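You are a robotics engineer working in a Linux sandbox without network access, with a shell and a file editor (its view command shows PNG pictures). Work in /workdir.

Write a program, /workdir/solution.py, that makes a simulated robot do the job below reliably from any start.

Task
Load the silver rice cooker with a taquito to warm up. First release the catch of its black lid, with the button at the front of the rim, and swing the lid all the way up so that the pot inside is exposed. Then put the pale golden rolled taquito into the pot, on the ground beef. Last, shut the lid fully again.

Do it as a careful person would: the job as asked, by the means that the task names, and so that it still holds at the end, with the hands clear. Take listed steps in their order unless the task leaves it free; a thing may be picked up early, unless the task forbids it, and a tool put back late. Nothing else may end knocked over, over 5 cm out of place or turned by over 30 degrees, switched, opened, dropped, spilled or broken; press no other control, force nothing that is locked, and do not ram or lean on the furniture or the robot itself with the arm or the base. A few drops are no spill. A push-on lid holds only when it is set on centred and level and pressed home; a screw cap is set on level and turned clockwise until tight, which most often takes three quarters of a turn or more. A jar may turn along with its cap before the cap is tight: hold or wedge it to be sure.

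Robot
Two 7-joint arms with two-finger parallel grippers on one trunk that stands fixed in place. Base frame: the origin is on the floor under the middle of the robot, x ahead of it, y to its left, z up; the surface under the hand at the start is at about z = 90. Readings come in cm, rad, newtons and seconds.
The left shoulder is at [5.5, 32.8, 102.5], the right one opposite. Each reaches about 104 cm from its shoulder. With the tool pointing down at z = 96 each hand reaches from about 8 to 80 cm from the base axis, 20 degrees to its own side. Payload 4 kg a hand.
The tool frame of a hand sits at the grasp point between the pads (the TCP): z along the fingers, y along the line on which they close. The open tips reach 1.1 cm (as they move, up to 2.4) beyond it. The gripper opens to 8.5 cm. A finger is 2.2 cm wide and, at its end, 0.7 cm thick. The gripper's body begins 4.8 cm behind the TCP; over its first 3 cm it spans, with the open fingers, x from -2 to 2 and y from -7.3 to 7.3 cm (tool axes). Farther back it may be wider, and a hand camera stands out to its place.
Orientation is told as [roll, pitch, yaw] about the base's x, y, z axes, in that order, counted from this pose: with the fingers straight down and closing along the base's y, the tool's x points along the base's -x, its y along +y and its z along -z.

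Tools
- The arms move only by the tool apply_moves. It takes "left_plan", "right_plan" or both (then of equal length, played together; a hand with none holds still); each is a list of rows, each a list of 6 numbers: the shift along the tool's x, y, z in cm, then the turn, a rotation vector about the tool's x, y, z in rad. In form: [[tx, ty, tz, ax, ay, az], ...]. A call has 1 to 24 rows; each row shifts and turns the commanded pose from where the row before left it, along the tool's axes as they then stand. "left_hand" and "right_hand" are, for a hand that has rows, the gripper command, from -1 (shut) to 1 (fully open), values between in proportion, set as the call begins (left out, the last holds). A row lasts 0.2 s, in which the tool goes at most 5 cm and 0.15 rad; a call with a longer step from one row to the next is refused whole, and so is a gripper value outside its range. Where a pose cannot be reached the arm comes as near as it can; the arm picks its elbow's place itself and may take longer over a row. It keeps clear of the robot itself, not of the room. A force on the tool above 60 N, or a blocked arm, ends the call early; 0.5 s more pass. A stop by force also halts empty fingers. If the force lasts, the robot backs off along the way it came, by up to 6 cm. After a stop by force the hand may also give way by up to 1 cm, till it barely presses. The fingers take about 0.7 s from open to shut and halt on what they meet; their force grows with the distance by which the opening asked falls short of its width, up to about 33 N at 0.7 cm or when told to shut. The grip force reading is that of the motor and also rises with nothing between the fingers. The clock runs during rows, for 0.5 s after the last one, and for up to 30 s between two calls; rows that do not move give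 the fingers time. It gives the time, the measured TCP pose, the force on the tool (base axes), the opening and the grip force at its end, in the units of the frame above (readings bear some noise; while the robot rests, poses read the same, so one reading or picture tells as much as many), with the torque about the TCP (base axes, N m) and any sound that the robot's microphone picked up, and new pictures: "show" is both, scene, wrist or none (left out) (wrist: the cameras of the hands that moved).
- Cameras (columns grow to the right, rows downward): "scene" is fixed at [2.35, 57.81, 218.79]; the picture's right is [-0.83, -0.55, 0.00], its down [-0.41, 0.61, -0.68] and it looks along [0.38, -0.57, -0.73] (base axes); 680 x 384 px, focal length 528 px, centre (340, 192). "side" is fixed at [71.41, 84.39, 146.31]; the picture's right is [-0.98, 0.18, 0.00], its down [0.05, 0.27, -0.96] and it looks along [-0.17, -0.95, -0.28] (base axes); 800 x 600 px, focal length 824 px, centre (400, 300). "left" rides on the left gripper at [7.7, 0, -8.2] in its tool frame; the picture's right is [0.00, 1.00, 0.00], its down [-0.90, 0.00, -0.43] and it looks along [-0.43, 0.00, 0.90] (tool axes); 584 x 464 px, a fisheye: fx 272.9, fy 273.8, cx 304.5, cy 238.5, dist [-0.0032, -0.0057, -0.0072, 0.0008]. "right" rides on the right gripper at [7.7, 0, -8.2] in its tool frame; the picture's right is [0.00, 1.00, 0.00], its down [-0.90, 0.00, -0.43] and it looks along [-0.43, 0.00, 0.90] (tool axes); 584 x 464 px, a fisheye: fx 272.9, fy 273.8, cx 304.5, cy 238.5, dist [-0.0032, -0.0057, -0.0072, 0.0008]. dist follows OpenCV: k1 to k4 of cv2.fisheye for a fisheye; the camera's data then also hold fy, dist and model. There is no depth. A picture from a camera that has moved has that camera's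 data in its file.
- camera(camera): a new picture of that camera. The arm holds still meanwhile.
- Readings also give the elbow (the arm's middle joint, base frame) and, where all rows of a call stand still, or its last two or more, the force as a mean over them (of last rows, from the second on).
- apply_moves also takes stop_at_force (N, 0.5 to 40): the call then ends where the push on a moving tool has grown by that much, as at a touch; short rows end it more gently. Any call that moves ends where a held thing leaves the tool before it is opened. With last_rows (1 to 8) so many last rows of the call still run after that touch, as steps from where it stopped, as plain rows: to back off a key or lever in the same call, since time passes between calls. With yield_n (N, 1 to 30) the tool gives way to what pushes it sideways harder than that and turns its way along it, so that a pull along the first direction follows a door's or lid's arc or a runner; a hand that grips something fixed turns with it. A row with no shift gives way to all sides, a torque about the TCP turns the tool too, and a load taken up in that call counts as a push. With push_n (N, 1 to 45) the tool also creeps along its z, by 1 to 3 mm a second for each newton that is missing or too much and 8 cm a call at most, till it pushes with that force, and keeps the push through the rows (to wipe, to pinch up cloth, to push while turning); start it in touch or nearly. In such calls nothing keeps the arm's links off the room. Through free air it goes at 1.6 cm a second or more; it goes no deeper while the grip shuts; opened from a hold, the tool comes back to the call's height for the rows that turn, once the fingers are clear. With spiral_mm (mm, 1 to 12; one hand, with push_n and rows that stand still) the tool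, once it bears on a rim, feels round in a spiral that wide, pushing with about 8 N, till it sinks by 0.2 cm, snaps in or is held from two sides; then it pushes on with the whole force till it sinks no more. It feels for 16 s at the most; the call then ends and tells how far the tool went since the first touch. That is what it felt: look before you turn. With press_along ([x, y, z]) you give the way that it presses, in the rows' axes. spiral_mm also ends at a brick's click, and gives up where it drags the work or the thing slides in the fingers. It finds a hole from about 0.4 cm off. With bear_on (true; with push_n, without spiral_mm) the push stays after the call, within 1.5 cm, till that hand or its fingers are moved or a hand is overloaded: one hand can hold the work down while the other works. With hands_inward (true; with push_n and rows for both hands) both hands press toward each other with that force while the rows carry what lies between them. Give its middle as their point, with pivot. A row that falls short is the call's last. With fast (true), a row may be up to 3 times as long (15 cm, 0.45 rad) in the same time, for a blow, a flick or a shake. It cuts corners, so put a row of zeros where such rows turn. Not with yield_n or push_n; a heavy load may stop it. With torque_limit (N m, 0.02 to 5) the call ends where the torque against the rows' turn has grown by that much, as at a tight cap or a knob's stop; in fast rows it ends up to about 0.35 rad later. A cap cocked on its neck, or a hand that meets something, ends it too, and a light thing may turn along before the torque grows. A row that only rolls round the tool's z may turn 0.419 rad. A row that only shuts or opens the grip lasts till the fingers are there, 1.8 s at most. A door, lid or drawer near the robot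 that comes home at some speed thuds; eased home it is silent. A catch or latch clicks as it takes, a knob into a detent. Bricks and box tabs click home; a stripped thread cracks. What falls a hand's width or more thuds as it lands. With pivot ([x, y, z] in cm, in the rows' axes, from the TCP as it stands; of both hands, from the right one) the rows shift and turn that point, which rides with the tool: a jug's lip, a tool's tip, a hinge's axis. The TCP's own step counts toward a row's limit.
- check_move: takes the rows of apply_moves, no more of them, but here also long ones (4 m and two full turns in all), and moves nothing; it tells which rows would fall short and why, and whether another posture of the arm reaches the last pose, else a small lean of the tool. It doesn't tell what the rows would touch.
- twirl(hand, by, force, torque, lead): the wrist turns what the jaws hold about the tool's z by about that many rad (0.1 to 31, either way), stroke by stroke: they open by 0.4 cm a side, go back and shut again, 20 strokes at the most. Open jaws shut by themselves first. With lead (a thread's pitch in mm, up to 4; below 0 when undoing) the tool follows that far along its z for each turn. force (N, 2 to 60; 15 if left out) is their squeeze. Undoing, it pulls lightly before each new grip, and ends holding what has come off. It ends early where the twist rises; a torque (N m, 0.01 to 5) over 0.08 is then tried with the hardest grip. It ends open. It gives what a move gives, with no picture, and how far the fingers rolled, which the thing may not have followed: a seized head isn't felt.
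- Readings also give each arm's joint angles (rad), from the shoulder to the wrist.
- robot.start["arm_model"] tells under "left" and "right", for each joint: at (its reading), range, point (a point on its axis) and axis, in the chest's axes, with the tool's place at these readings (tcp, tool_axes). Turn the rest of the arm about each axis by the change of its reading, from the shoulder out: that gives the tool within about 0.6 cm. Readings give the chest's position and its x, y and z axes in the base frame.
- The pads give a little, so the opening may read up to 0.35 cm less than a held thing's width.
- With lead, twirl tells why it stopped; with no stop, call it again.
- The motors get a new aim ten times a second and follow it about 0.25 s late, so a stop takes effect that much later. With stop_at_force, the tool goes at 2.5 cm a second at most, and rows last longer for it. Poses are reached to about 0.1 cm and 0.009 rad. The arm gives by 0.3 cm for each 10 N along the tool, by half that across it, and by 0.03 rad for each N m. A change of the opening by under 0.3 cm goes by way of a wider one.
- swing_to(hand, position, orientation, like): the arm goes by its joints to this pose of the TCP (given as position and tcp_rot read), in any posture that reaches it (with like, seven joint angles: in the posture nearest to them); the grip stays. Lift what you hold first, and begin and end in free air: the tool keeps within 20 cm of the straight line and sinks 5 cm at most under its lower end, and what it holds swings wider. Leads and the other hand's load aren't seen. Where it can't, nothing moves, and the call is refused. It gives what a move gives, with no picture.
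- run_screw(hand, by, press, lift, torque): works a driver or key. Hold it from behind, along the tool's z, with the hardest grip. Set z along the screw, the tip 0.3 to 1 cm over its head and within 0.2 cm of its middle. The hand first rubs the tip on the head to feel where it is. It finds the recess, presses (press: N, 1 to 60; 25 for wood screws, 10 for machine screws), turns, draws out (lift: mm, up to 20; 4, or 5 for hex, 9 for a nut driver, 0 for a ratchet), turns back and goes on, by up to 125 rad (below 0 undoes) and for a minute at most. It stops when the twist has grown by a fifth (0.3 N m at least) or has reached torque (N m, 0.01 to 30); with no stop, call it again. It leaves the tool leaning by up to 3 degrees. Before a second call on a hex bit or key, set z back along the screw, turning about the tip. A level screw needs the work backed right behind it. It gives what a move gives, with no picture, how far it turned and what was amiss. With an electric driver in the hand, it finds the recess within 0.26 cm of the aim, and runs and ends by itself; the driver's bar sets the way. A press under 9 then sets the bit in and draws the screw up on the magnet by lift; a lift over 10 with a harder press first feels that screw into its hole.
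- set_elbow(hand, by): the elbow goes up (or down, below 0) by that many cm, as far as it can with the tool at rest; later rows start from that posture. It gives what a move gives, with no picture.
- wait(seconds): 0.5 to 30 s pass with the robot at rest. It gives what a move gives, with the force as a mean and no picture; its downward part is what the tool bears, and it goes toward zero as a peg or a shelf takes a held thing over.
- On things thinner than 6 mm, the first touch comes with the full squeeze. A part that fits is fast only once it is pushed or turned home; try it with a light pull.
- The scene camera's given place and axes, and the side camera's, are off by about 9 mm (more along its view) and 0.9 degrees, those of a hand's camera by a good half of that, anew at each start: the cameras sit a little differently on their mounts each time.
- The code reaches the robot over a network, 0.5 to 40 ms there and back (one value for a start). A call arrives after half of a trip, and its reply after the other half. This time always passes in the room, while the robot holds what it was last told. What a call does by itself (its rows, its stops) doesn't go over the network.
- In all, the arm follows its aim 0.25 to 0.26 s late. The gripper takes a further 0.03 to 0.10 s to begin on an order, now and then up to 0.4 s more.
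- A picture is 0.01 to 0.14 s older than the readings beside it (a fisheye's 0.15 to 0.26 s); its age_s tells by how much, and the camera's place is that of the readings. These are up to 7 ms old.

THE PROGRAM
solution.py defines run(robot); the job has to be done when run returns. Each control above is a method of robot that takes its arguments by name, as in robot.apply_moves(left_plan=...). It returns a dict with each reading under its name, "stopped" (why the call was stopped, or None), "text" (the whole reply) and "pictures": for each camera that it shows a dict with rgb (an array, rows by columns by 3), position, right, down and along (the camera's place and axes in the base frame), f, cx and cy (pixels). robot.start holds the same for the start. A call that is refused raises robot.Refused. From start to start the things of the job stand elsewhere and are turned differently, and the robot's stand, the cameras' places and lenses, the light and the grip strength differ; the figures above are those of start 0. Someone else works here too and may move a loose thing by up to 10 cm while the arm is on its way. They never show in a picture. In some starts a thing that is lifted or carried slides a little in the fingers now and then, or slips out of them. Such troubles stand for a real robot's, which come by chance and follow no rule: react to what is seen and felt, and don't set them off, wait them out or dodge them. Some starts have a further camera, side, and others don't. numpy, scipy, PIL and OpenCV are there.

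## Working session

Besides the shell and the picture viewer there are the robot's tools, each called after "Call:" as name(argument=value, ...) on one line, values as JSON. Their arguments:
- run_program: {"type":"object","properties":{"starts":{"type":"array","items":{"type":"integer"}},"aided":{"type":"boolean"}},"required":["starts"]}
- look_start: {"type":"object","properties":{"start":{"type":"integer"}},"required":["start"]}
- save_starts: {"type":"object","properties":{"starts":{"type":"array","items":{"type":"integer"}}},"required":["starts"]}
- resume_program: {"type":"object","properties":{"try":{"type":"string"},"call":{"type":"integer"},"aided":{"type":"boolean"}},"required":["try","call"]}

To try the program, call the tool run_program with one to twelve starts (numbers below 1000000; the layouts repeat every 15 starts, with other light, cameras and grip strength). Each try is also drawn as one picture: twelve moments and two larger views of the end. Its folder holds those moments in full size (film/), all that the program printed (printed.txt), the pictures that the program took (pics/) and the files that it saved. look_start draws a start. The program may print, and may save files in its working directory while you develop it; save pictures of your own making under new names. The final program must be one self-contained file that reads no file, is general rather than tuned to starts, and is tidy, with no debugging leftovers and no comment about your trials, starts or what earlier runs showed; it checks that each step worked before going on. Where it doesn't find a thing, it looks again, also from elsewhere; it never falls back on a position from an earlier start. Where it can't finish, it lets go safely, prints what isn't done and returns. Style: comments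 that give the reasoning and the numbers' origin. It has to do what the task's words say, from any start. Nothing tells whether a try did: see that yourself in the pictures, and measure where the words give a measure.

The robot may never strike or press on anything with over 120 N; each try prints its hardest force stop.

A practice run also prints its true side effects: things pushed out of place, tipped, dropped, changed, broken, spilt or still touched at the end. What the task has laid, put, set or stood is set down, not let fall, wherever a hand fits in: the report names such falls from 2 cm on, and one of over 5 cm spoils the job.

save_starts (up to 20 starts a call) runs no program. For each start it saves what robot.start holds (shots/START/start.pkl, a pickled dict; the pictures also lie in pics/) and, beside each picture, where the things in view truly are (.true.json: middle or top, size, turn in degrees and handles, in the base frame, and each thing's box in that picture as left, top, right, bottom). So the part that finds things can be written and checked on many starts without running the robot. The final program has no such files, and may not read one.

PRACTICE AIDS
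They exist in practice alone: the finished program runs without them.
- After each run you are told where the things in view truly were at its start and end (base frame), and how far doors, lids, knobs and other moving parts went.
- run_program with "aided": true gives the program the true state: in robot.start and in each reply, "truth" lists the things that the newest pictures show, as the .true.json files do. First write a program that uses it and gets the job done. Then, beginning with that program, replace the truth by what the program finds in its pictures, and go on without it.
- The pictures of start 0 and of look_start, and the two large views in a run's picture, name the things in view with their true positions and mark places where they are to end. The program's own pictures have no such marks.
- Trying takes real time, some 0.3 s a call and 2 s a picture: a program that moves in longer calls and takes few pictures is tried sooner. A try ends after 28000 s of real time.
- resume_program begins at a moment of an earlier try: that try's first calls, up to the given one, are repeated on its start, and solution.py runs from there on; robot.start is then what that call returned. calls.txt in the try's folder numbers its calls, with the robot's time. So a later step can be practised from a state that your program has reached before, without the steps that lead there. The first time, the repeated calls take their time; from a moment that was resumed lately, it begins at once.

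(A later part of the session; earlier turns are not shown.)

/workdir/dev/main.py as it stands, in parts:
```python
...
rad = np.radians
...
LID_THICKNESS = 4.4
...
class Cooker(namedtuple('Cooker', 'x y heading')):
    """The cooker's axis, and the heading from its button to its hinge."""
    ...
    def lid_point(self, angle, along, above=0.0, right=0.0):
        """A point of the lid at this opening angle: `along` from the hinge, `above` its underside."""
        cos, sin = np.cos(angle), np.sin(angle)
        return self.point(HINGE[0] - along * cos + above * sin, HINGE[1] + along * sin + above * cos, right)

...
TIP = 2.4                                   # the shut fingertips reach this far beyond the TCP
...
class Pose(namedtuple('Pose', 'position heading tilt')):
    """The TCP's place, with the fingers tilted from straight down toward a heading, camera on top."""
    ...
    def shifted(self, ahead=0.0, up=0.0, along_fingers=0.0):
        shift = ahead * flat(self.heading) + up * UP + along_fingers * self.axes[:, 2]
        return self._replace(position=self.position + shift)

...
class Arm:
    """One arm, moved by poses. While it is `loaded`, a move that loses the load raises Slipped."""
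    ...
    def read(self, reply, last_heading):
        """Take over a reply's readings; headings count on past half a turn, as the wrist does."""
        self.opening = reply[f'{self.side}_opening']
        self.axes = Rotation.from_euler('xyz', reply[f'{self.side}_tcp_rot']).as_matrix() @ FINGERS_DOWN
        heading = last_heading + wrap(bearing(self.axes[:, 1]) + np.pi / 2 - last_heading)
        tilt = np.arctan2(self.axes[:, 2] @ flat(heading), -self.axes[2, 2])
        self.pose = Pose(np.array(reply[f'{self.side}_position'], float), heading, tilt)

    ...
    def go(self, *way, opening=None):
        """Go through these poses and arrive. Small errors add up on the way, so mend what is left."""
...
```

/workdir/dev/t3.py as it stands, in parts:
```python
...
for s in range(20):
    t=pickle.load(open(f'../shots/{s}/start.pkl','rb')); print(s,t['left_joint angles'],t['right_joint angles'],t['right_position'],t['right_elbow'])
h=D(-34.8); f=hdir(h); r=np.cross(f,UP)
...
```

```bash
cd /workdir; for n in 3 0 14; do echo == $n; cat runs/010_start$n/log.txt | cut -c1-220; done
```

```text
== 3
pic 0 [ 41.92  18.13 113.86] 20.28 [43.0, 17.0, 90.9] 68.0
pic 1 [ 42.23   9.96 114.07] -79.85 [43.0, 17.0, 90.9] 68.0
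pic 2 [ 40.1   22.01 121.91] -79.93 [43.0, 17.0, 90.9] 68.0
pic 3 [ 47.96  20.01 122.14] -22.33 [43.0, 17.0, 90.9] 68.0
  fit_mount [ 0.5   0.22 -0.76  0.    0.    0.  ]
pic 4 [ 48.03  19.93 122.04] -21.81 [43.0, 17.0, 90.9] 68.0
  find_cooker 72.55 6.7 -0.6
pic 5 [ 51.87  20.66 114.26] -34.45 [43.0, 17.0, 90.9] 68.0
  find_cooker 72.55 6.7 -0.6
  lid_angle None
   apply_moves 38.6 [61.22, 14.59, 102.51] [-2.6, 2.0, 1.2] 0.01 stopped in row 10 (left hand): the force on the tool changed by as muc ['heard: click']
pic 6 [ 52.02  20.83 114.04] -34.47 [43.0, 17.0, 90.9] 68.0
  find_cooker 72.5 6.7 -0.6
  lid_angle 1.58
  pot_in_sight 0.64
pic 7 [ 39.84  21.93 122.04] -79.98 [43.0, 17.0, 90.9] 68.0
  find_taquito [42.95 16.95 90.95] 1.18 1.0
check every row is in reach
pic 8 [ 43.95  19.64 102.71] -112.0 [43.0, 17.0, 90.9] 68.0
  find_taquito [42.88 16.99 90.95] 1.18 1.0
pic 9 [44.27 19.67 96.1 ] -112.26 [43.0, 17.0, 90.9] 68.0
  find_taquito [42.84 16.98 90.95] 1.19 1.0
   apply_moves 53.7 [42.96, 17.4, 92.32] [-0.8, -0.2, 1.6] 4.98 stopped in row 9 (left hand): the force on the tool changed by as much []
pic 10 [ 44.83   8.94 110.59] -34.65 [45.1, 8.7, 108.9] 145.0
  front_end 6.4
  find_cooker 72.5 6.75 -0.57
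   apply_moves 67.8 [71.97, 6.99, 104.91] [0.1, -0.8, -0.7] 1.98 stopped in row 13 (left hand): the force on the tool changed by as muc []
pic 11 [ 64.15  12.5  113.26] -34.54 [72.3, 6.8, 103.3] 146.0
  find_taquito [ 72.62   6.33 103.25] 2.57 0.94
pic 12 [ 52.23  20.82 114.3 ] -34.5 [72.3, 6.8, 103.3] 146.0
  find_cooker 72.45 6.7 -0.6
  lid_angle 1.59
   apply_moves 106.0 [64.21, 3.42, 111.63] [-0.3, 0.0, 1.4] 0.0 stopped in row 15 (right hand): the force on the tool changed by as mu ['heard: click']
pic 13 [ 51.88  20.81 114.22] -34.44 [72.3, 6.8, 103.3] 146.0
  find_cooker 72.5 6.7 -0.6
  lid_angle None
  pot_in_sight 0.0
== 0
pic 0 [ 42.    18.2  113.87] 19.76 [37.0, -26.6, 90.9] -80.0
pic 1 [ 42.05   9.82 113.98] -79.79 [37.0, -26.6, 90.9] -80.0
pic 2 [ 40.09  21.95 122.09] -80.04 [37.0, -26.6, 90.9] -80.0
pic 3 [ 47.83  19.98 121.98] -22.21 [37.0, -26.6, 90.9] -80.0
  fit_mount [ 0.01  0.56  0.44 -0.01 -0.    0.  ]
pic 4 [ 48.04  19.98 121.96] -21.69 [37.0, -26.6, 90.9] -80.0
  find_cooker 77.75 2.0 -0.6
pic 5 [ 57.16  16.31 114.5 ] -34.55 [37.0, -26.6, 90.9] -80.0
  find_cooker 77.7 1.95 -0.6
  lid_angle None
   apply_moves 39.9 [66.23, 9.61, 102.58] [-2.5, 1.6, 0.6] 0.0 stopped in row 10 (left hand): the force on the tool changed by as muc ['heard: click']
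pic 6 [ 57.04  16.13 114.26] -33.95 [37.0, -26.6, 90.9] -80.0
  find_cooker 77.65 1.95 -0.6
  lid_angle 1.59
  pot_in_sight 0.83
pic 7 [ 40.1   22.14 122.06] -80.15 [37.0, -26.6, 90.9] -80.0
  find_taquito [ 37.6  -25.76  90.95] 1.77 0.98
check every row is in reach
pic 8 [ 36.85 -23.15 102.52] -78.45 [37.0, -26.6, 90.9] -80.0
  find_taquito [ 37.1  -26.53  90.95] 1.76 0.99
pic 9 [ 36.72 -23.93  96.26] -79.34 [31.9, -21.3, 90.9] -81.0
  find_taquito None
pic 10 [ 39.82   4.93 121.92] -20.13 [31.9, -21.3, 90.9] -81.0
  find_taquito [ 32.38 -20.9   90.95] 1.73 1.0
check every row is in reach
pic 11 [ 32.02 -18.12 102.53] -80.74 [31.9, -21.3, 90.9] -81.0
  find_taquito [ 31.95 -20.61  90.95] 1.76 1.0
pic 12 [ 31.45 -18.13  96.38] -79.25 [31.9, -21.3, 90.9] -81.0
  find_taquito [ 31.96 -20.96  90.95] 1.74 1.0
   apply_moves 67.6 [32.02, -20.14, 92.33] [0.6, 0.5, 1.4] 5.0 stopped in row 9 (left hand): the force on the tool changed by as much []
pic 13 [ 49.7    3.9  110.83] -34.3 [50.6, 3.3, 109.1] -34.0
  front_end 7.2
  find_cooker 77.65 2.0 -0.58
   apply_moves 81.4 [76.54, 2.66, 104.92] [0.1, 0.1, 0.7] 1.98 stopped in row 12 (left hand): the force on the tool changed by as muc []
pic 14 [ 69.36   7.54 113.39] -34.73 [77.5, 2.0, 103.2] -33.0
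  find_taquito [ 78.13   1.87 103.25] 2.6 0.93
pic 15 [ 57.03  16.01 114.06] -34.78 [77.5, 2.0, 103.2] -33.0
  find_cooker 77.7 1.95 -0.59
  lid_angle 1.56
   apply_moves 120.2 [69.38, -1.53, 111.67] [-1.2, 1.0, 1.2] 0.0 stopped in row 14 (right hand): the force on the tool changed by as mu ['heard: click']
pic 16 [ 56.9   15.89 114.43] -33.83 [77.5, 2.0, 103.1] -32.0
  find_cooker 77.7 1.95 -0.6
  lid_angle None
  pot_in_sight 0.0
== 14
pic 0 [ 42.02  17.98 114.07] 19.92 [42.6, -11.7, 90.9] 44.0
pic 1 [ 41.94   9.98 113.87] -79.79 [42.6, -11.7, 90.9] 44.0
pic 2 [ 40.04  22.03 121.99] -80.19 [42.6, -11.7, 90.9] 44.0
pic 3 [ 48.1   20.01 121.94] -21.85 [42.6, -11.7, 90.9] 44.0
  fit_mount [ 0.37 -0.31 -0.1   0.   -0.   -0.  ]
pic 4 [ 47.99  20.01 122.03] -21.83 [42.6, -11.7, 90.9] 44.0
  find_cooker 77.8 1.7 -0.59
pic 5 [ 57.1   15.66 114.28] -34.26 [42.6, -11.7, 90.9] 44.0
  find_cooker 77.7 1.65 -0.6
  lid_angle None
   apply_moves 40.5 [66.17, 9.51, 102.7] [-3.0, 0.9, -0.3] 0.0 stopped in row 10 (left hand): the force on the tool changed by as muc ['heard: click']
pic 6 [ 57.    15.58 114.27] -33.75 [42.6, -11.7, 90.9] 44.0
  find_cooker 77.7 1.7 -0.59
  lid_angle 1.53
  pot_in_sight 0.64
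pic 7 [ 39.92  22.07 121.69] -80.23 [42.6, -11.7, 90.9] 44.0
  find_taquito [ 42.75 -11.81  90.95] -2.37 1.0
check every row is in reach
pic 8 [ 44.89  -9.88 102.82] -135.47 [42.6, -11.7, 90.9] 44.0
  find_taquito [ 42.7  -11.77  90.95] -2.37 1.0
pic 9 [44.68 -9.92 96.18] -136.15 [42.6, -11.7, 90.9] 44.0
  find_taquito [ 42.6  -11.79  90.95] -2.38 1.0
   apply_moves 60.4 [43.1, -11.22, 92.32] [0.2, 0.4, 0.9] 5.04 stopped in row 10 (left hand): the force on the tool changed by as muc []
pic 10 [ 49.9    3.55 110.51] -34.03 [50.5, 3.1, 108.8] 146.0
  front_end 6.9
  find_cooker 77.65 1.8 -0.56
   apply_moves 74.0 [76.72, 2.46, 104.87] [-0.3, 0.6, 0.8] 2.0 stopped in row 13 (left hand): the force on the tool changed by as muc []
pic 11 [ 69.32   7.24 113.36] -34.49 [77.3, 2.1, 103.3] 147.0
  find_taquito [ 77.85   1.53 103.25] 2.59 0.93
pic 12 [ 56.87  15.71 114.37] -33.73 [77.3, 2.1, 103.3] 147.0
  find_cooker 77.7 1.7 -0.6
  lid_angle 1.55
   apply_moves 112.4 [69.22, -1.73, 111.6] [-0.7, 0.1, 0.5] 0.0 stopped in row 14 (right hand): the force on the tool changed by as mu ['heard: click']
pic 13 [ 57.1   15.83 114.31] -34.76 [77.3, 2.1, 103.2] 148.0
  find_cooker 77.7 1.7 -0.59
  lid_angle None
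  pot_in_sight 0.0
```

Call:
run_program(starts=[4,11,25,32,39,46], aided=true)

```text
start 4: the program ran to its end; ended at 134 s after 80 calls; force stops 0; side effects: none; picture: runs/011_start4/film.png
truly, at the start (base frame, cm): rice cooker lid middle [77.6, 1.7, 108.1], turned to 1.2 degrees (shut 0.0, open 91.0); taquito middle [35.5, 2.9, 90.9], turned 152.0 degrees; black air fryer plug middle [54.0, -58.8, 106.2], turned -180.0 degrees; small bowl middle [57.0, 49.5, 92.0], turned -90.0 degrees; cooking spoon middle [65.5, -31.5, 91.5], turned 68.0 degrees; potato wedge bag middle [70.8, 27.1, 92.0]; lid release button middle [68.5, 8.0, 102.8], slid to -0.0 (shut 0.0, open 0.4); taco shell middle [60.2, 62.3, 93.2], turned 4.0 degrees
truly, at the end (base frame, cm): rice cooker lid middle [88.5, -5.7, 116.6], turned to 91.0 degrees (shut 0.0, open 91.0); taquito middle [77.3, 2.1, 103.1], turned 148.0 degrees; inner pot middle [77.5, 1.8, 99.8], turned -124.0 degrees; lid release button middle [68.5, 8.0, 102.8], slid to -0.0 (shut 0.0, open 0.4); rice cooker middle [78.0, 1.4, 98.2], turned -125.0 degrees; potato wedge bag middle [70.8, 27.1, 92.0]; orange air fryer timer dial middle [90.3, 13.4, 116.7], turned to 0.0 degrees (shut 0.0, open 240.0); orange air fryer heat dial middle [87.4, 25.8, 116.7], turned to 0.0 degrees (shut 0.0, open 240.0); small bowl middle [57.0, 49.5, 92.0], turned -90.0 degrees; cooking spoon middle [65.5, -31.5, 91.5], turned 68.0 degrees; black air fryer heat dial middle [91.1, -36.8, 114.9], turned to 0.0 degrees (shut 0.0, open 240.0)
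truly, parts that move: rice cooker lid turns from 0 (shut) to 91 (open) degrees: 1.2 at the start, 1.2 to 91 on the way, 91 at the end; lid release button slides from 0 (shut) to 4 (open) mm: -0 at the start, -0 to 3.2 on the way, -0 at the end; cook button slides from 0 (shut) to 2 (open) mm: -0 at the start, -0 to -0 on the way, -0 at the end; orange air fryer heat dial turns from 0 (shut) to 240 (open) degrees: 0 at the start, 0 to 0 on the way, 0 at the end; orange air fryer timer dial turns from 0 (shut) to 240 (open) degrees: 0 at the start, 0 to 0 on the way, 0 at the end; warm button slides from 0 (shut) to 2 (open) mm: -0 at the start, -0 to -0 on the way, -0 at the end; black air fryer heat dial turns from 0 (shut) to 240 (open) degrees: 0 at the start, 0 to 0 on the way, 0 at the end; black air fryer timer dial turns from 0 (shut) to 240 (open) degrees: 0 at the start, 0 to 0 on the way, 0 at the end
The taquito slipped out of the fingers; looking for it.
Gave up: the controller broke the call off; the robot may have moved. Not done: shut the lid.

start 11: the program ran to its end; ended at 113 s after 62 calls; force stops 0; side effects: none; picture: runs/011_start11/film.png
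truly, at the start (base frame, cm): rice cooker lid middle [82.6, 6.7, 108.1], turned to 1.2 degrees (shut 0.0, open 91.0); taquito middle [51.7, 3.3, 90.9], turned -10.0 degrees; black air fryer plug middle [59.0, -53.8, 106.2], turned -180.0 degrees; cooking spoon middle [70.5, -26.5, 91.5], turned 68.0 degrees; lid release button middle [73.5, 13.0, 102.8], slid to -0.0 (shut 0.0, open 0.4); potato wedge bag middle [75.8, 32.1, 92.0]
truly, at the end (base frame, cm): rice cooker lid middle [93.5, -0.7, 116.6], turned to 91.0 degrees (shut 0.0, open 91.0); taquito middle [82.6, 6.9, 103.1], turned -32.0 degrees; inner pot middle [82.5, 6.8, 99.8], turned -125.0 degrees; lid release button middle [73.5, 13.0, 102.8], slid to -0.0 (shut 0.0, open 0.4); rice cooker middle [83.0, 6.4, 98.2], turned -125.0 degrees; potato wedge bag middle [75.8, 32.1, 92.0]; orange air fryer timer dial middle [95.3, 18.4, 116.7], turned to 0.0 degrees (shut 0.0, open 240.0); orange air fryer heat dial middle [92.4, 30.8, 116.7], turned to 0.0 degrees (shut 0.0, open 240.0); small bowl middle [62.0, 54.5, 92.0], turned -90.0 degrees; cooking spoon middle [70.5, -26.5, 91.5], turned 68.0 degrees; black air fryer heat dial middle [96.1, -31.8, 114.9], turned to 0.0 degrees (shut 0.0, open 240.0)
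truly, parts that move: rice cooker lid turns from 0 (shut) to 91 (open) degrees: 1.2 at the start, 1.2 to 91 on the way, 91 at the end; lid release button slides from 0 (shut) to 4 (open) mm: -0 at the start, -0 to 2.9 on the way, -0 at the end; cook button slides from 0 (shut) to 2 (open) mm: -0 at the start, -0 to -0 on the way, -0 at the end; warm button slides from 0 (shut) to 2 (open) mm: -0 at the start, -0 to -0 on the way, -0 at the end; orange air fryer heat dial turns from 0 (shut) to 240 (open) degrees: 0 at the start, 0 to 0 on the way, 0 at the end; orange air fryer timer dial turns from 0 (shut) to 240 (open) degrees: 0 at the start, 0 to 0 on the way, 0 at the end; black air fryer heat dial turns from 0 (shut) to 240 (open) degrees: 0 at the start, 0 to 0 on the way, 0 at the end; black air fryer timer dial turns from 0 (shut) to 240 (open) degrees: 0 at the start, 0 to 0 on the way, 0 at the end
Gave up: the controller broke the call off; the robot may have moved. Not done: shut the lid.

start 25: the program ran to its end; ended at 117 s after 62 calls; force stops 0; side effects: none; picture: runs/011_start25/film.png
truly, at the start (base frame, cm): rice cooker lid middle [82.6, 1.7, 108.1], turned to 1.2 degrees (shut 0.0, open 91.0); taquito middle [54.8, 5.7, 90.9], turned -161.0 degrees; inner pot middle [82.5, 1.8, 99.8], turned -124.0 degrees; black air fryer plug middle [59.0, -58.8, 106.2], turned -180.0 degrees; small bowl middle [62.0, 49.5, 92.0], turned -90.0 degrees; cooking spoon middle [70.5, -31.5, 91.5], turned 68.0 degrees; potato wedge bag middle [75.8, 27.1, 92.0]; taco shell middle [65.2, 62.3, 93.2], turned 4.0 degrees
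truly, at the end (base frame, cm): rice cooker lid middle [93.5, -5.7, 116.6], turned to 91.0 degrees (shut 0.0, open 91.0); taquito middle [82.8, 1.8, 103.1], turned 148.0 degrees; inner pot middle [82.5, 1.8, 99.8], turned -124.0 degrees; lid release button middle [73.5, 8.0, 102.8], slid to -0.0 (shut 0.0, open 0.4); rice cooker middle [83.0, 1.4, 98.2], turned -125.0 degrees; potato wedge bag middle [75.8, 27.1, 92.0]; orange air fryer timer dial middle [95.3, 13.4, 116.7], turned to 0.0 degrees (shut 0.0, open 240.0); orange air fryer heat dial middle [92.4, 25.8, 116.7], turned to 0.0 degrees (shut 0.0, open 240.0); small bowl middle [62.0, 49.5, 92.0], turned -90.0 degrees; cooking spoon middle [70.5, -31.5, 91.5], turned 68.0 degrees; black air fryer heat dial middle [96.1, -36.8, 114.9], turned to 0.0 degrees (shut 0.0, open 240.0)
truly, parts that move: rice cooker lid turns from 0 (shut) to 91 (open) degrees: 1.2 at the start, 1.2 to 91 on the way, 91 at the end; lid release button slides from 0 (shut) to 4 (open) mm: -0 at the start, -0 to 3.1 on the way, -0 at the end; cook button slides from 0 (shut) to 2 (open) mm: -0 at the start, -0 to -0 on the way, -0 at the end; orange air fryer heat dial turns from 0 (shut) to 240 (open) degrees: 0 at the start, 0 to 0 on the way, 0 at the end; orange air fryer timer dial turns from 0 (shut) to 240 (open) degrees: 0 at the start, 0 to 0 on the way, 0 at the end; warm button slides from 0 (shut) to 2 (open) mm: -0 at the start, -0 to -0 on the way, -0 at the end; black air fryer heat dial turns from 0 (shut) to 240 (open) degrees: 0 at the start, 0 to 0 on the way, 0 at the end; black air fryer timer dial turns from 0 (shut) to 240 (open) degrees: 0 at the start, 0 to 0 on the way, 0 at the end
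Gave up: the controller broke the call off; the robot may have moved. Not done: shut the lid.

start 32: the program ran to its end; ended at 121 s after 73 calls; force stops 0; side effects: none; picture: runs/011_start32/film.png
truly, at the start (base frame, cm): rice cooker lid middle [77.6, 6.7, 108.1], turned to 1.2 degrees (shut 0.0, open 91.0); taquito middle [42.1, 10.3, 90.9], turned 13.0 degrees; black air fryer plug middle [54.0, -53.8, 106.2], turned -180.0 degrees; cooking spoon middle [65.5, -26.5, 91.5], turned 68.0 degrees; small bowl middle [57.0, 54.5, 92.0], turned -90.0 degrees; lid release button middle [68.5, 13.0, 102.8], slid to -0.0 (shut 0.0, open 0.4); packet drawer middle [44.6, -33.9, 74.2], slid to 0.0 (shut 0.0, open 34.0); potato wedge bag middle [70.8, 32.1, 92.0]; black air fryer heat dial middle [91.1, -31.8, 114.9], turned to 0.0 degrees (shut 0.0, open 240.0); cook button middle [71.0, -2.1, 96.3], slid to -0.0 (shut 0.0, open 0.2); warm button middle [74.3, -3.7, 96.3], slid to -0.0 (shut 0.0, open 0.2); black air fryer timer dial middle [91.1, -41.8, 114.9], turned to 0.0 degrees (shut 0.0, open 240.0); black air fryer cord middle [83.6, -53.2, 91.7]
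truly, at the end (base frame, cm): rice cooker lid middle [88.5, -0.7, 116.6], turned to 91.0 degrees (shut 0.0, open 91.0); taquito middle [77.3, 7.0, 103.2], turned -33.0 degrees; inner pot middle [77.5, 6.8, 99.8], turned -124.0 degrees; lid release button middle [68.5, 13.0, 102.8], slid to -0.0 (shut 0.0, open 0.4); rice cooker middle [78.0, 6.4, 98.2], turned -125.0 degrees; potato wedge bag middle [70.8, 32.1, 92.0]; orange air fryer timer dial middle [90.3, 18.4, 116.7], turned to 0.0 degrees (shut 0.0, open 240.0); orange air fryer heat dial middle [87.4, 30.8, 116.7], turned to 0.0 degrees (shut 0.0, open 240.0); small bowl middle [57.0, 54.5, 92.0], turned -90.0 degrees; cooking spoon middle [65.5, -26.5, 91.5], turned 68.0 degrees; black air fryer heat dial middle [91.1, -31.8, 114.9], turned to 0.0 degrees (shut 0.0, open 240.0)
truly, parts that move: rice cooker lid turns from 0 (shut) to 91 (open) degrees: 1.2 at the start, 1.2 to 91 on the way, 91 at the end; lid release button slides from 0 (shut) to 4 (open) mm: -0 at the start, -0 to 3.1 on the way, -0 at the end; packet drawer slides from 0 (shut) to 340 (open) mm: 0 at the start, 0 to 0 on the way, 0 at the end; black air fryer heat dial turns from 0 (shut) to 240 (open) degrees: 0 at the start, 0 to 0 on the way, 0 at the end; cook button slides from 0 (shut) to 2 (open) mm: -0 at the start, -0 to -0 on the way, -0 at the end; warm button slides from 0 (shut) to 2 (open) mm: -0 at the start, -0 to -0 on the way, -0 at the end; black air fryer timer dial turns from 0 (shut) to 240 (open) degrees: 0 at the start, 0 to 0 on the way, 0 at the end; linen drawer slides from 0 (shut) to 340 (open) mm: 0 at the start, 0 to 0 on the way, 0 at the end
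Gave up: the controller broke the call off; the robot may have moved. Not done: shut the lid.

start 39: the program ran to its end; ended at 110 s after 62 calls; force stops 0; side effects: none; picture: runs/011_start39/film.png
truly, at the start (base frame, cm): rice cooker lid middle [72.6, 11.7, 108.1], turned to 1.2 degrees (shut 0.0, open 91.0); taquito middle [27.1, -0.4, 90.9], turned 106.0 degrees; black air fryer plug middle [49.0, -48.8, 106.2], turned -180.0 degrees; cooking spoon middle [60.5, -21.5, 91.5], turned 68.0 degrees; lid release button middle [63.5, 18.0, 102.8], slid to -0.0 (shut 0.0, open 0.4); potato wedge bag middle [65.8, 37.1, 92.0]; black air fryer timer dial middle [86.1, -36.8, 114.9], turned to 0.0 degrees (shut 0.0, open 240.0); small bowl middle [52.0, 59.5, 92.0], turned -90.0 degrees; black air fryer heat dial middle [86.1, -26.8, 114.9], turned to 0.0 degrees (shut 0.0, open 240.0); black air fryer cord middle [78.6, -48.2, 91.7]; cook button middle [66.0, 2.9, 96.3], slid to -0.0 (shut 0.0, open 0.2); warm button middle [69.3, 1.3, 96.3], slid to -0.0 (shut 0.0, open 0.2); rice cooker middle [73.0, 11.4, 98.2], turned -124.0 degrees; black air fryer basket middle [96.4, -31.8, 101.7], turned -90.0 degrees
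truly, at the end (base frame, cm): rice cooker lid middle [83.5, 4.3, 116.6], turned to 91.0 degrees (shut 0.0, open 91.0); taquito middle [72.5, 11.9, 103.2], turned 148.0 degrees; inner pot middle [72.5, 11.8, 99.8], turned -125.0 degrees; lid release button middle [63.5, 18.0, 102.8], slid to -0.0 (shut 0.0, open 0.4); rice cooker middle [73.0, 11.4, 98.2], turned -125.0 degrees; potato wedge bag middle [65.8, 37.1, 92.0]; orange air fryer timer dial middle [85.3, 23.4, 116.7], turned to 0.0 degrees (shut 0.0, open 240.0); orange air fryer heat dial middle [82.4, 35.8, 116.7], turned to 0.0 degrees (shut 0.0, open 240.0); small bowl middle [52.0, 59.5, 92.0], turned -90.0 degrees; cooking spoon middle [60.5, -21.5, 91.5], turned 68.0 degrees; black air fryer heat dial middle [86.1, -26.8, 114.9], turned to 0.0 degrees (shut 0.0, open 240.0)
truly, parts that move: rice cooker lid turns from 0 (shut) to 91 (open) degrees: 1.2 at the start, 1.2 to 91 on the way, 91 at the end; lid release button slides from 0 (shut) to 4 (open) mm: -0 at the start, -0 to 3 on the way, -0 at the end; black air fryer timer dial turns from 0 (shut) to 240 (open) degrees: 0 at the start, 0 to 0 on the way, 0 at the end; black air fryer heat dial turns from 0 (shut) to 240 (open) degrees: 0 at the start, 0 to 0 on the way, 0 at the end; cook button slides from 0 (shut) to 2 (open) mm: -0 at the start, -0 to -0 on the way, -0 at the end; warm button slides from 0 (shut) to 2 (open) mm: -0 at the start, -0 to -0 on the way, -0 at the end; orange air fryer timer dial turns from 0 (shut) to 240 (open) degrees: 0 at the start, 0 to 0 on the way, 0 at the end; orange air fryer heat dial turns from 0 (shut) to 240 (open) degrees: 0 at the start, 0 to 0 on the way, 0 at the end
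Gave up: the controller broke the call off; the robot may have moved. Not done: shut the lid.

start 46: the program ran to its end; ended at 128 s after 75 calls; force stops 0; side effects: none; picture: runs/011_start46/film.png
truly, at the start (base frame, cm): rice cooker lid middle [72.6, 6.7, 108.1], turned to 1.2 degrees (shut 0.0, open 91.0); taquito middle [30.9, -1.4, 90.9], turned -47.0 degrees; inner pot middle [72.5, 6.8, 99.8], turned -124.0 degrees; black air fryer plug middle [49.0, -53.8, 106.2], turned -180.0 degrees; cooking spoon middle [60.5, -26.5, 91.5], turned 68.0 degrees; small bowl middle [52.0, 54.5, 92.0], turned -90.0 degrees; lid release button middle [63.5, 13.0, 102.8], slid to -0.0 (shut 0.0, open 0.4); potato wedge bag middle [65.8, 32.1, 92.0]; taco shell middle [55.2, 67.3, 93.2], turned 4.0 degrees
truly, at the end (base frame, cm): rice cooker lid middle [83.5, -0.7, 116.6], turned to 91.0 degrees (shut 0.0, open 91.0); taquito middle [72.2, 7.1, 103.1], turned -33.0 degrees; inner pot middle [72.5, 6.8, 99.8], turned -124.0 degrees; lid release button middle [63.5, 13.0, 102.8], slid to -0.0 (shut 0.0, open 0.4); rice cooker middle [73.0, 6.4, 98.2], turned -125.0 degrees; potato wedge bag middle [65.8, 32.1, 92.0]; orange air fryer timer dial middle [85.3, 18.4, 116.7], turned to 0.0 degrees (shut 0.0, open 240.0); orange air fryer heat dial middle [82.4, 30.8, 116.7], turned to 0.0 degrees (shut 0.0, open 240.0); small bowl middle [52.0, 54.5, 92.0], turned -90.0 degrees; cooking spoon middle [60.5, -26.5, 91.5], turned 68.0 degrees; black air fryer heat dial middle [86.1, -31.8, 114.9], turned to 0.0 degrees (shut 0.0, open 240.0)
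truly, parts that move: rice cooker lid turns from 0 (shut) to 91 (open) degrees: 1.2 at the start, 1.2 to 91 on the way, 91 at the end; lid release button slides from 0 (shut) to 4 (open) mm: -0 at the start, -0 to 3.1 on the way, -0 at the end; orange air fryer heat dial turns from 0 (shut) to 240 (open) degrees: 0 at the start, 0 to 0 on the way, 0 at the end; orange air fryer timer dial turns from 0 (shut) to 240 (open) degrees: 0 at the start, 0 to 0 on the way, 0 at the end; cook button slides from 0 (shut) to 2 (open) mm: -0 at the start, -0 to -0 on the way, -0 at the end; warm button slides from 0 (shut) to 2 (open) mm: -0 at the start, -0 to -0 on the way, -0 at the end; black air fryer heat dial turns from 0 (shut) to 240 (open) degrees: 0 at the start, 0 to 0 on the way, 0 at the end; black air fryer timer dial turns from 0 (shut) to 240 (open) degrees: 0 at the start, 0 to 0 on the way, 0 at the end
Gave up: the controller broke the call off; the robot may have moved. Not done: shut the lid.
```

```bash
cd /workdir; for n in 4 11 25 32 39 46; do echo == $n; tail -7 runs/011_start$n/calls.txt | tr '\n' ';'; echo; done; echo; tail -12 runs/010_start3/calls.txt| tr '\n' ';'; echo; tail -32 runs/011_start4/log.txt | cut -c1-260; ls runs/011_start11; cat runs/011_start11/printed.txt; df -h /workdir | tail -1; du -sh runs
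```

```text
== 4
73 101.1 s camera;74 103.3 s apply_moves;75 110.2 s swing_to;76 112.5 s apply_moves;77 116.8 s apply_moves;78 130.6 s apply_moves;79 134.3 s apply_moves;
== 11
55 81.6 s camera;56 83.8 s apply_moves;57 90.6 s swing_to;58 92.1 s apply_moves;59 95.7 s apply_moves;60 109.3 s apply_moves;61 113.0 s apply_moves;
== 25
55 84.9 s camera;56 87.3 s apply_moves;57 94.0 s swing_to;58 95.6 s apply_moves;59 99.2 s apply_moves;60 113.0 s apply_moves;61 116.7 s apply_moves;
== 32
66 89.3 s camera;67 91.7 s apply_moves;68 98.7 s swing_to;69 100.1 s apply_moves;70 103.7 s apply_moves;71 117.5 s apply_moves;72 121.3 s apply_moves;
== 39
55 77.9 s camera;56 80.3 s apply_moves;57 87.7 s swing_to;58 89.3 s apply_moves;59 92.9 s apply_moves;60 106.7 s apply_moves;61 110.4 s apply_moves;
== 46
68 94.9 s camera;69 97.4 s apply_moves;70 104.6 s swing_to;71 106.1 s apply_moves;72 109.6 s apply_moves;73 124.3 s apply_moves;74 128.0 s apply_moves;

57 79.0 s apply_moves;58 86.2 s swing_to;59 87.7 s apply_moves;60 88.4 s apply_moves;61 91.9 s apply_moves;62 102.6 s apply_moves;63 106.0 s apply_moves;64 107.5 s apply_moves;65 108.2 s apply_moves;66 108.9 s apply_moves;67 109.9 s wait;68 109.9 s camera;
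  lid_angle None
   apply_moves 41.7 [66.23, 9.64, 102.69] [-2.2, 1.1, -0.1] 0.01 stopped in row 10 (left hand): the force on the tool changed by as muc ['heard: click']
pic 6 [ 56.74  15.71 114.57] -34.35 [35.5, 2.9, 90.9] 152.0
  find_cooker 77.7 1.9 -0.59
  lid_angle 1.52
  pot_in_sight 0.67
pic 7 [ 40.21  22.16 121.88] -79.94 [35.5, 2.9, 90.9] 152.0
  find_taquito [35.84  2.72 90.95] 2.64 0.95
check every row is in reach
pic 8 [ 33.38   3.92 102.6 ] -28.83 [35.5, 2.9, 90.9] 152.0
  find_taquito [35.45  2.92 90.95] 2.65 1.0
pic 9 [33.11  4.06 96.16] -28.47 [35.5, 2.9, 90.9] 152.0
  find_taquito [35.53  2.85 90.95] 2.65 1.0
   apply_moves 59.4 [34.97, 3.48, 92.31] [-1.3, -0.2, 2.0] 5.05 stopped in row 9 (left hand): the force on the tool changed by as much []
   apply_moves 65.3 [50.04, 3.5, 110.88] [-0.3, -0.2, 0.4] 1.17 stopped in row 5 (left hand): the held thing left the tool; the comman ['heard: thud']
pic 10 [ 39.95   4.73 121.93] -19.98 [40.8, 3.1, 90.9] 150.0
  find_taquito [40.85  3.15 90.95] 2.63 0.99
check every row is in reach
pic 11 [ 38.54   4.78 102.69] -29.16 [40.8, 3.1, 90.9] 150.0
  find_taquito [40.84  3.04 90.95] 2.63 1.0
pic 12 [38.44  4.33 96.16] -29.63 [40.8, 3.1, 90.9] 150.0
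  find_taquito [40.82  3.01 90.95] 2.63 1.0
   apply_moves 79.6 [40.23, 3.24, 92.33] [0.0, 0.1, 1.4] 5.0 stopped in row 10 (left hand): the force on the tool changed by as muc []
pic 13 [ 49.94   3.68 110.58] -33.69 [50.5, 3.3, 108.8] 146.0
  front_end 6.9
  find_cooker 77.75 1.8 -0.58
   apply_moves 92.1 [76.67, 2.47, 104.85] [-0.2, 0.8, 1.3] 2.0 stopped in row 14 (left hand): the force on the tool changed by as muc []
pic 14 [ 69.47   7.7  113.3 ] -33.78 [77.2, 2.1, 103.3] 148.0
  find_taquito [ 77.82   1.67 103.25] 2.59 0.9
pic 15 [ 56.77  15.58 114.42] -33.66 [77.2, 2.1, 103.3] 148.0
  find_cooker 77.65 1.85 -0.6
  lid_angle 1.55
calls.txt
dump.pkl
film
film.png
log.txt
pics
printed.txt
solution.py
Gave up: the controller broke the call off; the robot may have moved. Not done: shut the lid.
/dev/vda        252G  2.3G   79G   3% /
811M	runs
```

View /workdir/runs/011_start11/film.png

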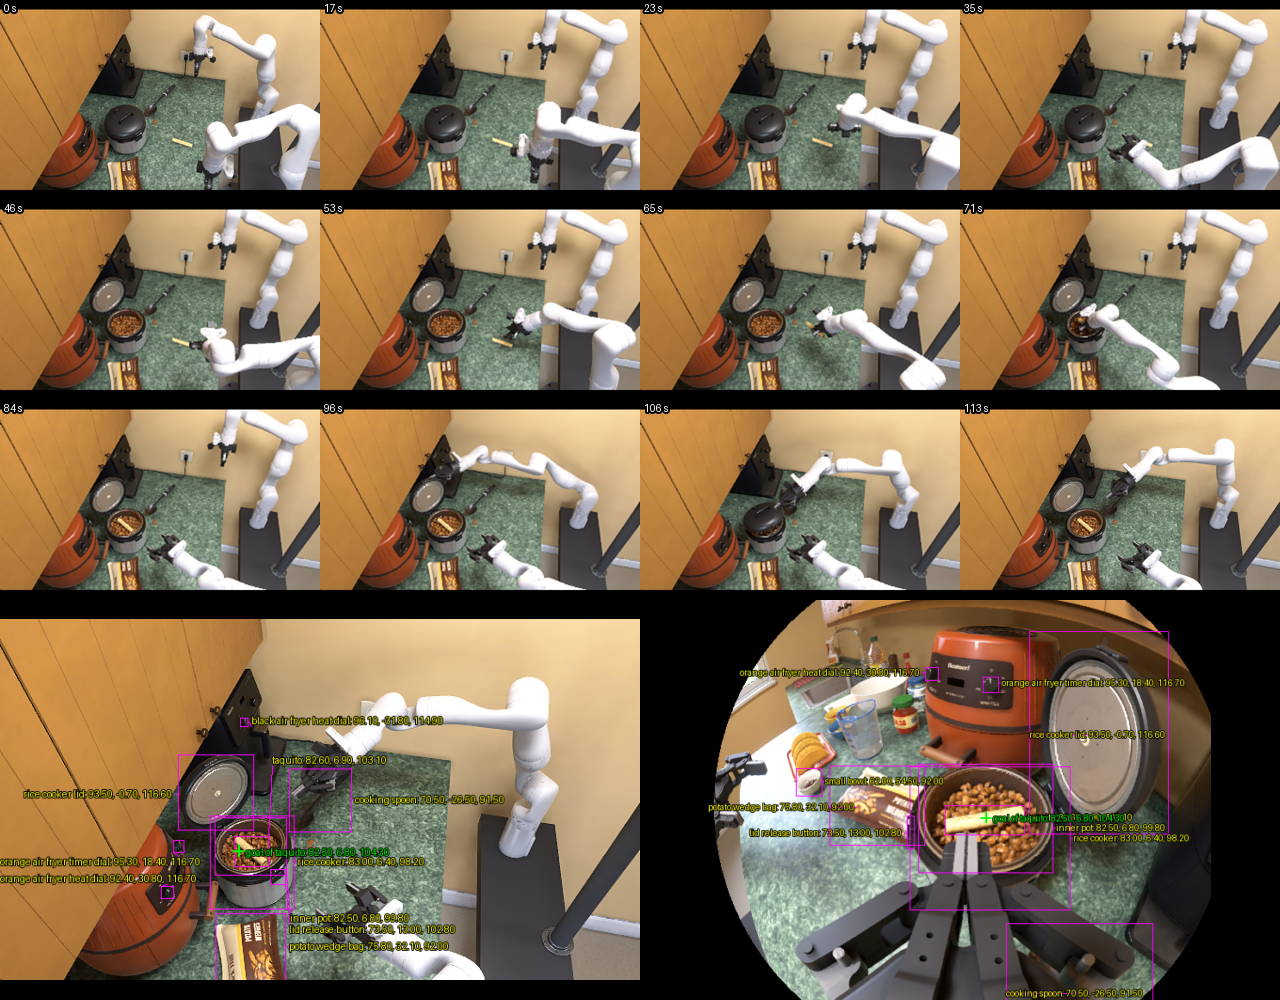

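```bash
cd /workdir; tail -3 runs/011_start11/log.txt; { cat dev/main.py; cat <<'E'

def run(robot):
    right=Arm(robot,'right'); cooker=Cooker(82.6,6.7,-0.6)
    def tips_at(angle, above, beside, tilt):
        pose = Pose(cooker.lid_point(angle, 16.5, above, beside), cooker.heading + rad(80), tilt)
        return pose.shifted(along_fingers=-TIP)
    arc = [tips_at(rad(a), LID_THICKNESS, 5.5, rad(60 + 0.3 * a)) for a in range(80, 0, -10)]
    rows=right.rows(arc,1.5); print(len(rows),right.pose, arc[-1], robot.start['clock'])
    try:
        r=robot.apply_moves(right_plan=rows[:24],stop_at_force=15); print(r['text'][:200],r['stopped'])
    except robot.Refused as e:
        print('REFUSED',repr(e),vars(e))
    r=robot.wait(seconds=0.5); print(r['clock'],r['right_position'],r['right_tcp_rot'],r['right_wrist_force'],r['right_opening'],r['right_grip_force'])
E
} > solution.py
```

```text
pic 12 [ 61.99  20.68 114.39] -34.08 [82.5, 6.9, 103.2] -32.0
  find_cooker 82.6 6.75 -0.6
  lid_angle 1.58
```

Call:
resume_program(try="011_start11", call=59, aided=true)

```text
start 11: the program ran to its end; ended at 103 s after 2 calls; force stops 0; side effects: rice cooker lid is still touched; picture: runs/012_start11/film.png
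truly, at the start (base frame, cm): rice cooker lid middle [82.6, 6.7, 108.1], turned to 1.2 degrees (shut 0.0, open 91.0); taquito middle [51.7, 3.3, 90.9], turned -10.0 degrees; black air fryer plug middle [59.0, -53.8, 106.2], turned -180.0 degrees; cooking spoon middle [70.5, -26.5, 91.5], turned 68.0 degrees; lid release button middle [73.5, 13.0, 102.8], slid to -0.0 (shut 0.0, open 0.4); potato wedge bag middle [75.8, 32.1, 92.0]
truly, at the end (base frame, cm): rice cooker lid middle [86.9, 3.8, 115.3], turned to 48.6 degrees (shut 0.0, open 91.0); taquito middle [82.5, 6.9, 103.2], turned -32.0 degrees; inner pot middle [82.5, 6.8, 99.8], turned -124.0 degrees; lid release button middle [73.5, 13.0, 102.8], slid to -0.0 (shut 0.0, open 0.4); orange air fryer timer dial middle [95.3, 18.4, 116.7], turned to 0.0 degrees (shut 0.0, open 240.0); rice cooker middle [83.0, 6.4, 98.2], turned -125.0 degrees; potato wedge bag middle [75.8, 32.1, 92.0]; orange air fryer heat dial middle [92.4, 30.8, 116.7], turned to 0.0 degrees (shut 0.0, open 240.0); black air fryer heat dial middle [96.1, -31.8, 114.9], turned to 0.0 degrees (shut 0.0, open 240.0); orange air fryer basket middle [102.5, 26.6, 100.2], turned -77.0 degrees; small bowl middle [62.0, 54.5, 92.0], turned -90.0 degrees; orange air fryer middle [107.7, 27.8, 107.0], turned -77.0 degrees; cooking spoon middle [70.5, -26.5, 91.5], turned 68.0 degrees; black air fryer timer dial middle [96.1, -41.8, 114.9], turned to 0.0 degrees (shut 0.0, open 240.0); rice cooker cord middle [109.7, 12.3, 91.9]
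truly, parts that move: rice cooker lid turns from 0 (shut) to 91 (open) degrees: 1.2 at the start, 1.2 to 91 on the way, 48.6 at the end; lid release button slides from 0 (shut) to 4 (open) mm: -0 at the start, -0 to 3 on the way, -0 at the end; orange air fryer heat dial turns from 0 (shut) to 240 (open) degrees: 0 at the start, 0 to 0 on the way, 0 at the end; orange air fryer timer dial turns from 0 (shut) to 240 (open) degrees: 0 at the start, 0 to 0 on the way, 0 at the end; black air fryer heat dial turns from 0 (shut) to 240 (open) degrees: 0 at the start, 0 to 0 on the way, 0 at the end; black air fryer timer dial turns from 0 (shut) to 240 (open) degrees: 0 at the start, 0 to 0 on the way, 0 at the end
18 Pose(position=array([ 91.86,  -8.95, 122.22]), heading=np.float64(0.794646145141253), tilt=np.float64(1.522049436849845)) Pose(position=array([ 74.13197121,   3.27773208, 113.98792624]), heading=np.float64(0.7962634015954636), tilt=np.float64(1.0995574287564276)) 95.9
REFUSED Refused('the controller broke the call off; the robot may have moved') {}
103.2 [80.77, -1.69, 121.91] [0.007, 1.309, -2.341] [-0.9, -1.2, 1.0] 0.0 17.9
```

```bash
cd /workdir; { cat dev/main.py; cat <<'E'

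def run(robot):
    right=Arm(robot,'right'); cooker=Cooker(82.6,6.7,-0.6)
    def tips_at(angle, above, beside, tilt):
        pose = Pose(cooker.lid_point(angle, 16.5, above, beside), cooker.heading + rad(80), tilt)
        return pose.shifted(along_fingers=-TIP)
    def show(tag,r): print(tag,r['clock'],r['right_position'],r['right_wrist_force'],r['right_opening'],r['stopped'],[l for l in r['text'].split('\n') if l.startswith('heard')]); right.read(r,right.pose.heading)
    arc = [tips_at(rad(a), LID_THICKNESS, 5.5, rad(60 + 0.3 * a)) for a in range(80, 0, -10)]
    for k in range(8):
        rows=right.rows(arc,1.5)
        try:
            show('ok',robot.apply_moves(right_plan=rows[:24],stop_at_force=15)); break
        except robot.Refused as e:
            print('REFUSED',e)
        show('wait',robot.wait(seconds=0.5))
        try: show('zero',robot.apply_moves(right_plan=[[0]*6]))
        except robot.Refused as e: print('REFUSED zero',e); show('wait',robot.wait(seconds=0.5))
        n=np.argmin([np.linalg.norm(a.position-right.pose.position) for a in arc]); arc=arc[n+1:] or arc[-1:]
    try: show('press',robot.apply_moves(right_plan=right.rows([right.pose.shifted(up=-4)],0.25),stop_at_force=8))
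    except robot.Refused as e: print('REFUSED press',e); show('wait',robot.wait(seconds=0.5))
    right.go(right.pose.shifted(up=3), right.pose.shifted(up=5, along_fingers=-14))
E
} > solution.py
```

```text
(no output)
```

Call:
resume_program(try="011_start11", call=59, aided=true)

```text
start 11: the program ran to its end; ended at 114 s after 6 calls; force stops 0; side effects: none; picture: runs/013_start11/film.png
truly, at the start (base frame, cm): rice cooker lid middle [82.6, 6.7, 108.1], turned to 1.2 degrees (shut 0.0, open 91.0); taquito middle [51.7, 3.3, 90.9], turned -10.0 degrees; black air fryer plug middle [59.0, -53.8, 106.2], turned -180.0 degrees; cooking spoon middle [70.5, -26.5, 91.5], turned 68.0 degrees; lid release button middle [73.5, 13.0, 102.8], slid to -0.0 (shut 0.0, open 0.4); potato wedge bag middle [75.8, 32.1, 92.0]
truly, at the end (base frame, cm): rice cooker lid middle [82.6, 6.7, 108.1], turned to 1.2 degrees (shut 0.0, open 91.0); taquito middle [82.5, 6.9, 103.1], turned -32.0 degrees; inner pot middle [82.5, 6.8, 99.8], turned -124.0 degrees; lid release button middle [73.5, 13.0, 102.8], slid to -0.0 (shut 0.0, open 0.4); potato wedge bag middle [75.8, 32.1, 92.0]; cook button middle [76.0, -2.1, 96.3], slid to -0.0 (shut 0.0, open 0.2); rice cooker middle [83.0, 6.4, 98.2], turned -125.0 degrees; orange air fryer heat dial middle [92.4, 30.8, 116.7], turned to 0.0 degrees (shut 0.0, open 240.0); orange air fryer timer dial middle [95.3, 18.4, 116.7], turned to 0.0 degrees (shut 0.0, open 240.0); cooking spoon middle [70.5, -26.5, 91.5], turned 68.0 degrees; orange air fryer basket middle [102.5, 26.6, 100.2], turned -77.0 degrees; small bowl middle [62.0, 54.5, 92.0], turned -90.0 degrees; black air fryer heat dial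 middle [96.1, -31.8, 114.9], turned to 0.0 degrees (shut 0.0, open 240.0)
truly, parts that move: rice cooker lid turns from 0 (shut) to 91 (open) degrees: 1.2 at the start, -0 to 91 on the way, 1.2 at the end; lid release button slides from 0 (shut) to 4 (open) mm: -0 at the start, -0 to -0 on the way, -0 at the end; black air fryer heat dial turns from 0 (shut) to 240 (open) degrees: 0 at the start, 0 to 0 on the way, 0 at the end; orange air fryer timer dial turns from 0 (shut) to 240 (open) degrees: 0 at the start, 0 to 0 on the way, 0 at the end; warm button slides from 0 (shut) to 2 (open) mm: -0 at the start, -0 to -0 on the way, -0 at the end; orange air fryer heat dial turns from 0 (shut) to 240 (open) degrees: 0 at the start, 0 to 0 on the way, 0 at the end; black air fryer timer dial turns from 0 (shut) to 240 (open) degrees: 0 at the start, 0 to 0 on the way, 0 at the end; cook button slides from 0 (shut) to 2 (open) mm: -0 at the start, -0 to -0 on the way, -0 at the end
REFUSED the controller broke the call off; the robot may have moved
wait 102.9 [81.31, -2.05, 121.93] [-0.7, -0.6, 0.9] 0.0 None []
zero 103.6 [81.31, -2.06, 121.93] [0.3, 0.8, 1.1] 0.0 None []
ok 109.0 [74.06, 3.41, 114.08] [-0.5, -1.0, 0.7] 0.0 None []
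press 112.4 [74.19, 3.24, 111.63] [0.2, -0.6, 1.2] 0.0 stopped in row 14 (right hand): the force on the tool changed by as much as was asked; the commanded pose now lies on the row's line, as far along as the tool got ['heard: click']
```

```bash
cd /workdir; ls runs | tail -5; grep -n "^class Arm" dev/main.py; sed -n '/^def path/,/^# ---.*the job/p' dev/main.py
```

```text
011_start39
011_start4
011_start46
012_start11
013_start11
399:class Arm:
def path(way, step, turn):
    """The poses along straight lines through `way`, at most `step` and `turn` apart."""
    poses = [way[0]]
    for a, b in zip(way, way[1:]):
        rows = max(np.linalg.norm(b.position - a.position) / step,
                   np.hypot(b.heading - a.heading, b.tilt - a.tilt) / turn)
        poses += [Pose(*(u + share * (v - u) for u, v in zip(a, b)))
                  for share in np.linspace(0, 1, int(rows) + 2)[1:]]
    return poses


class Arm:
    """One arm, moved by poses. While it is `loaded`, a move that loses the load raises Slipped."""

    def __init__(self, robot, side):
        self.robot, self.side, self.loaded = robot, side, False
        self.read(robot.start, 0.0)

    def read(self, reply, last_heading):
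        """Take over a reply's readings; headings count on past half a turn, as the wrist does."""
        self.opening = reply[f'{self.side}_opening']
        self.axes = Rotation.from_euler('xyz', reply[f'{self.side}_tcp_rot']).as_matrix() @ FINGERS_DOWN
        heading = last_heading + wrap(bearing(self.axes[:, 1]) + np.pi / 2 - last_heading)
        tilt = np.arctan2(self.axes[:, 2] @ flat(heading), -self.axes[2, 2])
        self.pose = Pose(np.array(reply[f'{self.side}_position'], float), heading, tilt)

    def holds_taquito(self):
        """The pads give, so the opening may read 0.35 cm less than the roll is thick."""
        return -0.45 < self.opening - 2 * TAQUITO_RADIUS < 0.7

    def play(self, rows, opening=None, touch=None):
        """Run the rows; True if a touch of `touch` newtons ended them."""
        extras = {} if touch is None else {'stop_at_force': touch}
        if opening is not None:
            extras[f'{self.side}_hand'] = 2 * opening / FULL_OPENING - 1
        for k in range(0, len(rows), 24):
            reply = self.robot.apply_moves(**{f'{self.side}_plan': rows[k:k + 24]}, **extras)
            self.read(reply, self.pose.heading)
            if reply['stopped'] and self.loaded:
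                self.settle()           # empty fingers need a moment to close on nothing
            if self.loaded and not self.holds_taquito():
                self.loaded = False
                raise Slipped('the taquito slipped out of the fingers')
            if reply['stopped'] and touch is None:
                raise Failed(f"the {self.side} arm was stopped: {reply['stopped']}")
            if reply['stopped']:
                return True
        return False

    def rows(self, way, step=4.0, turn=0.13):
        """The rows of apply_moves from here through these poses; a row may go 5 cm and 0.15 rad."""
        poses, axes, rows = path([self.pose, *way], step, turn), self.axes, []
        for a, b in zip(poses, poses[1:]):
            rotation = Rotation.from_matrix(axes.T @ b.axes).as_rotvec()
            rows.append(np.concatenate([axes.T @ (b.position - a.position), rotation]).tolist())
            axes = b.axes
        return rows

    def go_near(self, *way, opening=None):
        """Go through these poses, or as near to them as the arm reaches."""
        self.play(self.rows(way), opening)

    def go(self, *way, opening=None):
        """Go through these poses and arrive. Small errors add up on the way, so mend what is left."""
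        for _ in range(3):
            self.go_near(*way, opening=opening)
            miss = np.linalg.norm(self.pose.position - way[-1].position)
            turn = Rotation.from_matrix(self.axes.T @ way[-1].axes).magnitude()
            if miss < 0.4 and turn < 0.03:
                return
            way, opening = way[-1:], None
        if miss > 1 or turn > 0.1:
            raise Failed(f"the {self.side} hand can't reach {way[-1].position.round()}")

    def feel(self, *way, touch, step=0.25):
        """Go slowly through these poses till the push grows by `touch` newtons; True if it did."""
        return self.play(self.rows(way, step), touch=touch)

    def grip(self, opening):
        """The fingers take 0.7 s and may begin 0.5 s late: five rows and the 0.5 s after them do."""
        self.play([[0] * 6] * 5, opening)

    def settle(self):
        self.read(self.robot.wait(seconds=0.5), self.pose.heading)

    def swing(self, pose, like):
        """Go by the joints, into the posture nearest to the joint angles `like`."""
        orientation = Rotation.from_matrix(pose.axes @ FINGERS_DOWN).as_euler('xyz').tolist()
        reply = self.robot.swing_to(hand=self.side, position=pose.position.tolist(),
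                                    orientation=orientation, like=like)
        self.read(reply, pose.heading)
        if reply['stopped']:
            raise Failed(f"the {self.side} arm was stopped: {reply['stopped']}")

    def can_follow(self, way):
        reply = self.robot.check_move(**{f'{self.side}_plan': self.rows(way, 15, 0.6)})
        return 'every row is in reach' in reply['text']


# ------------------------------------------------------------------------------------ the job
```

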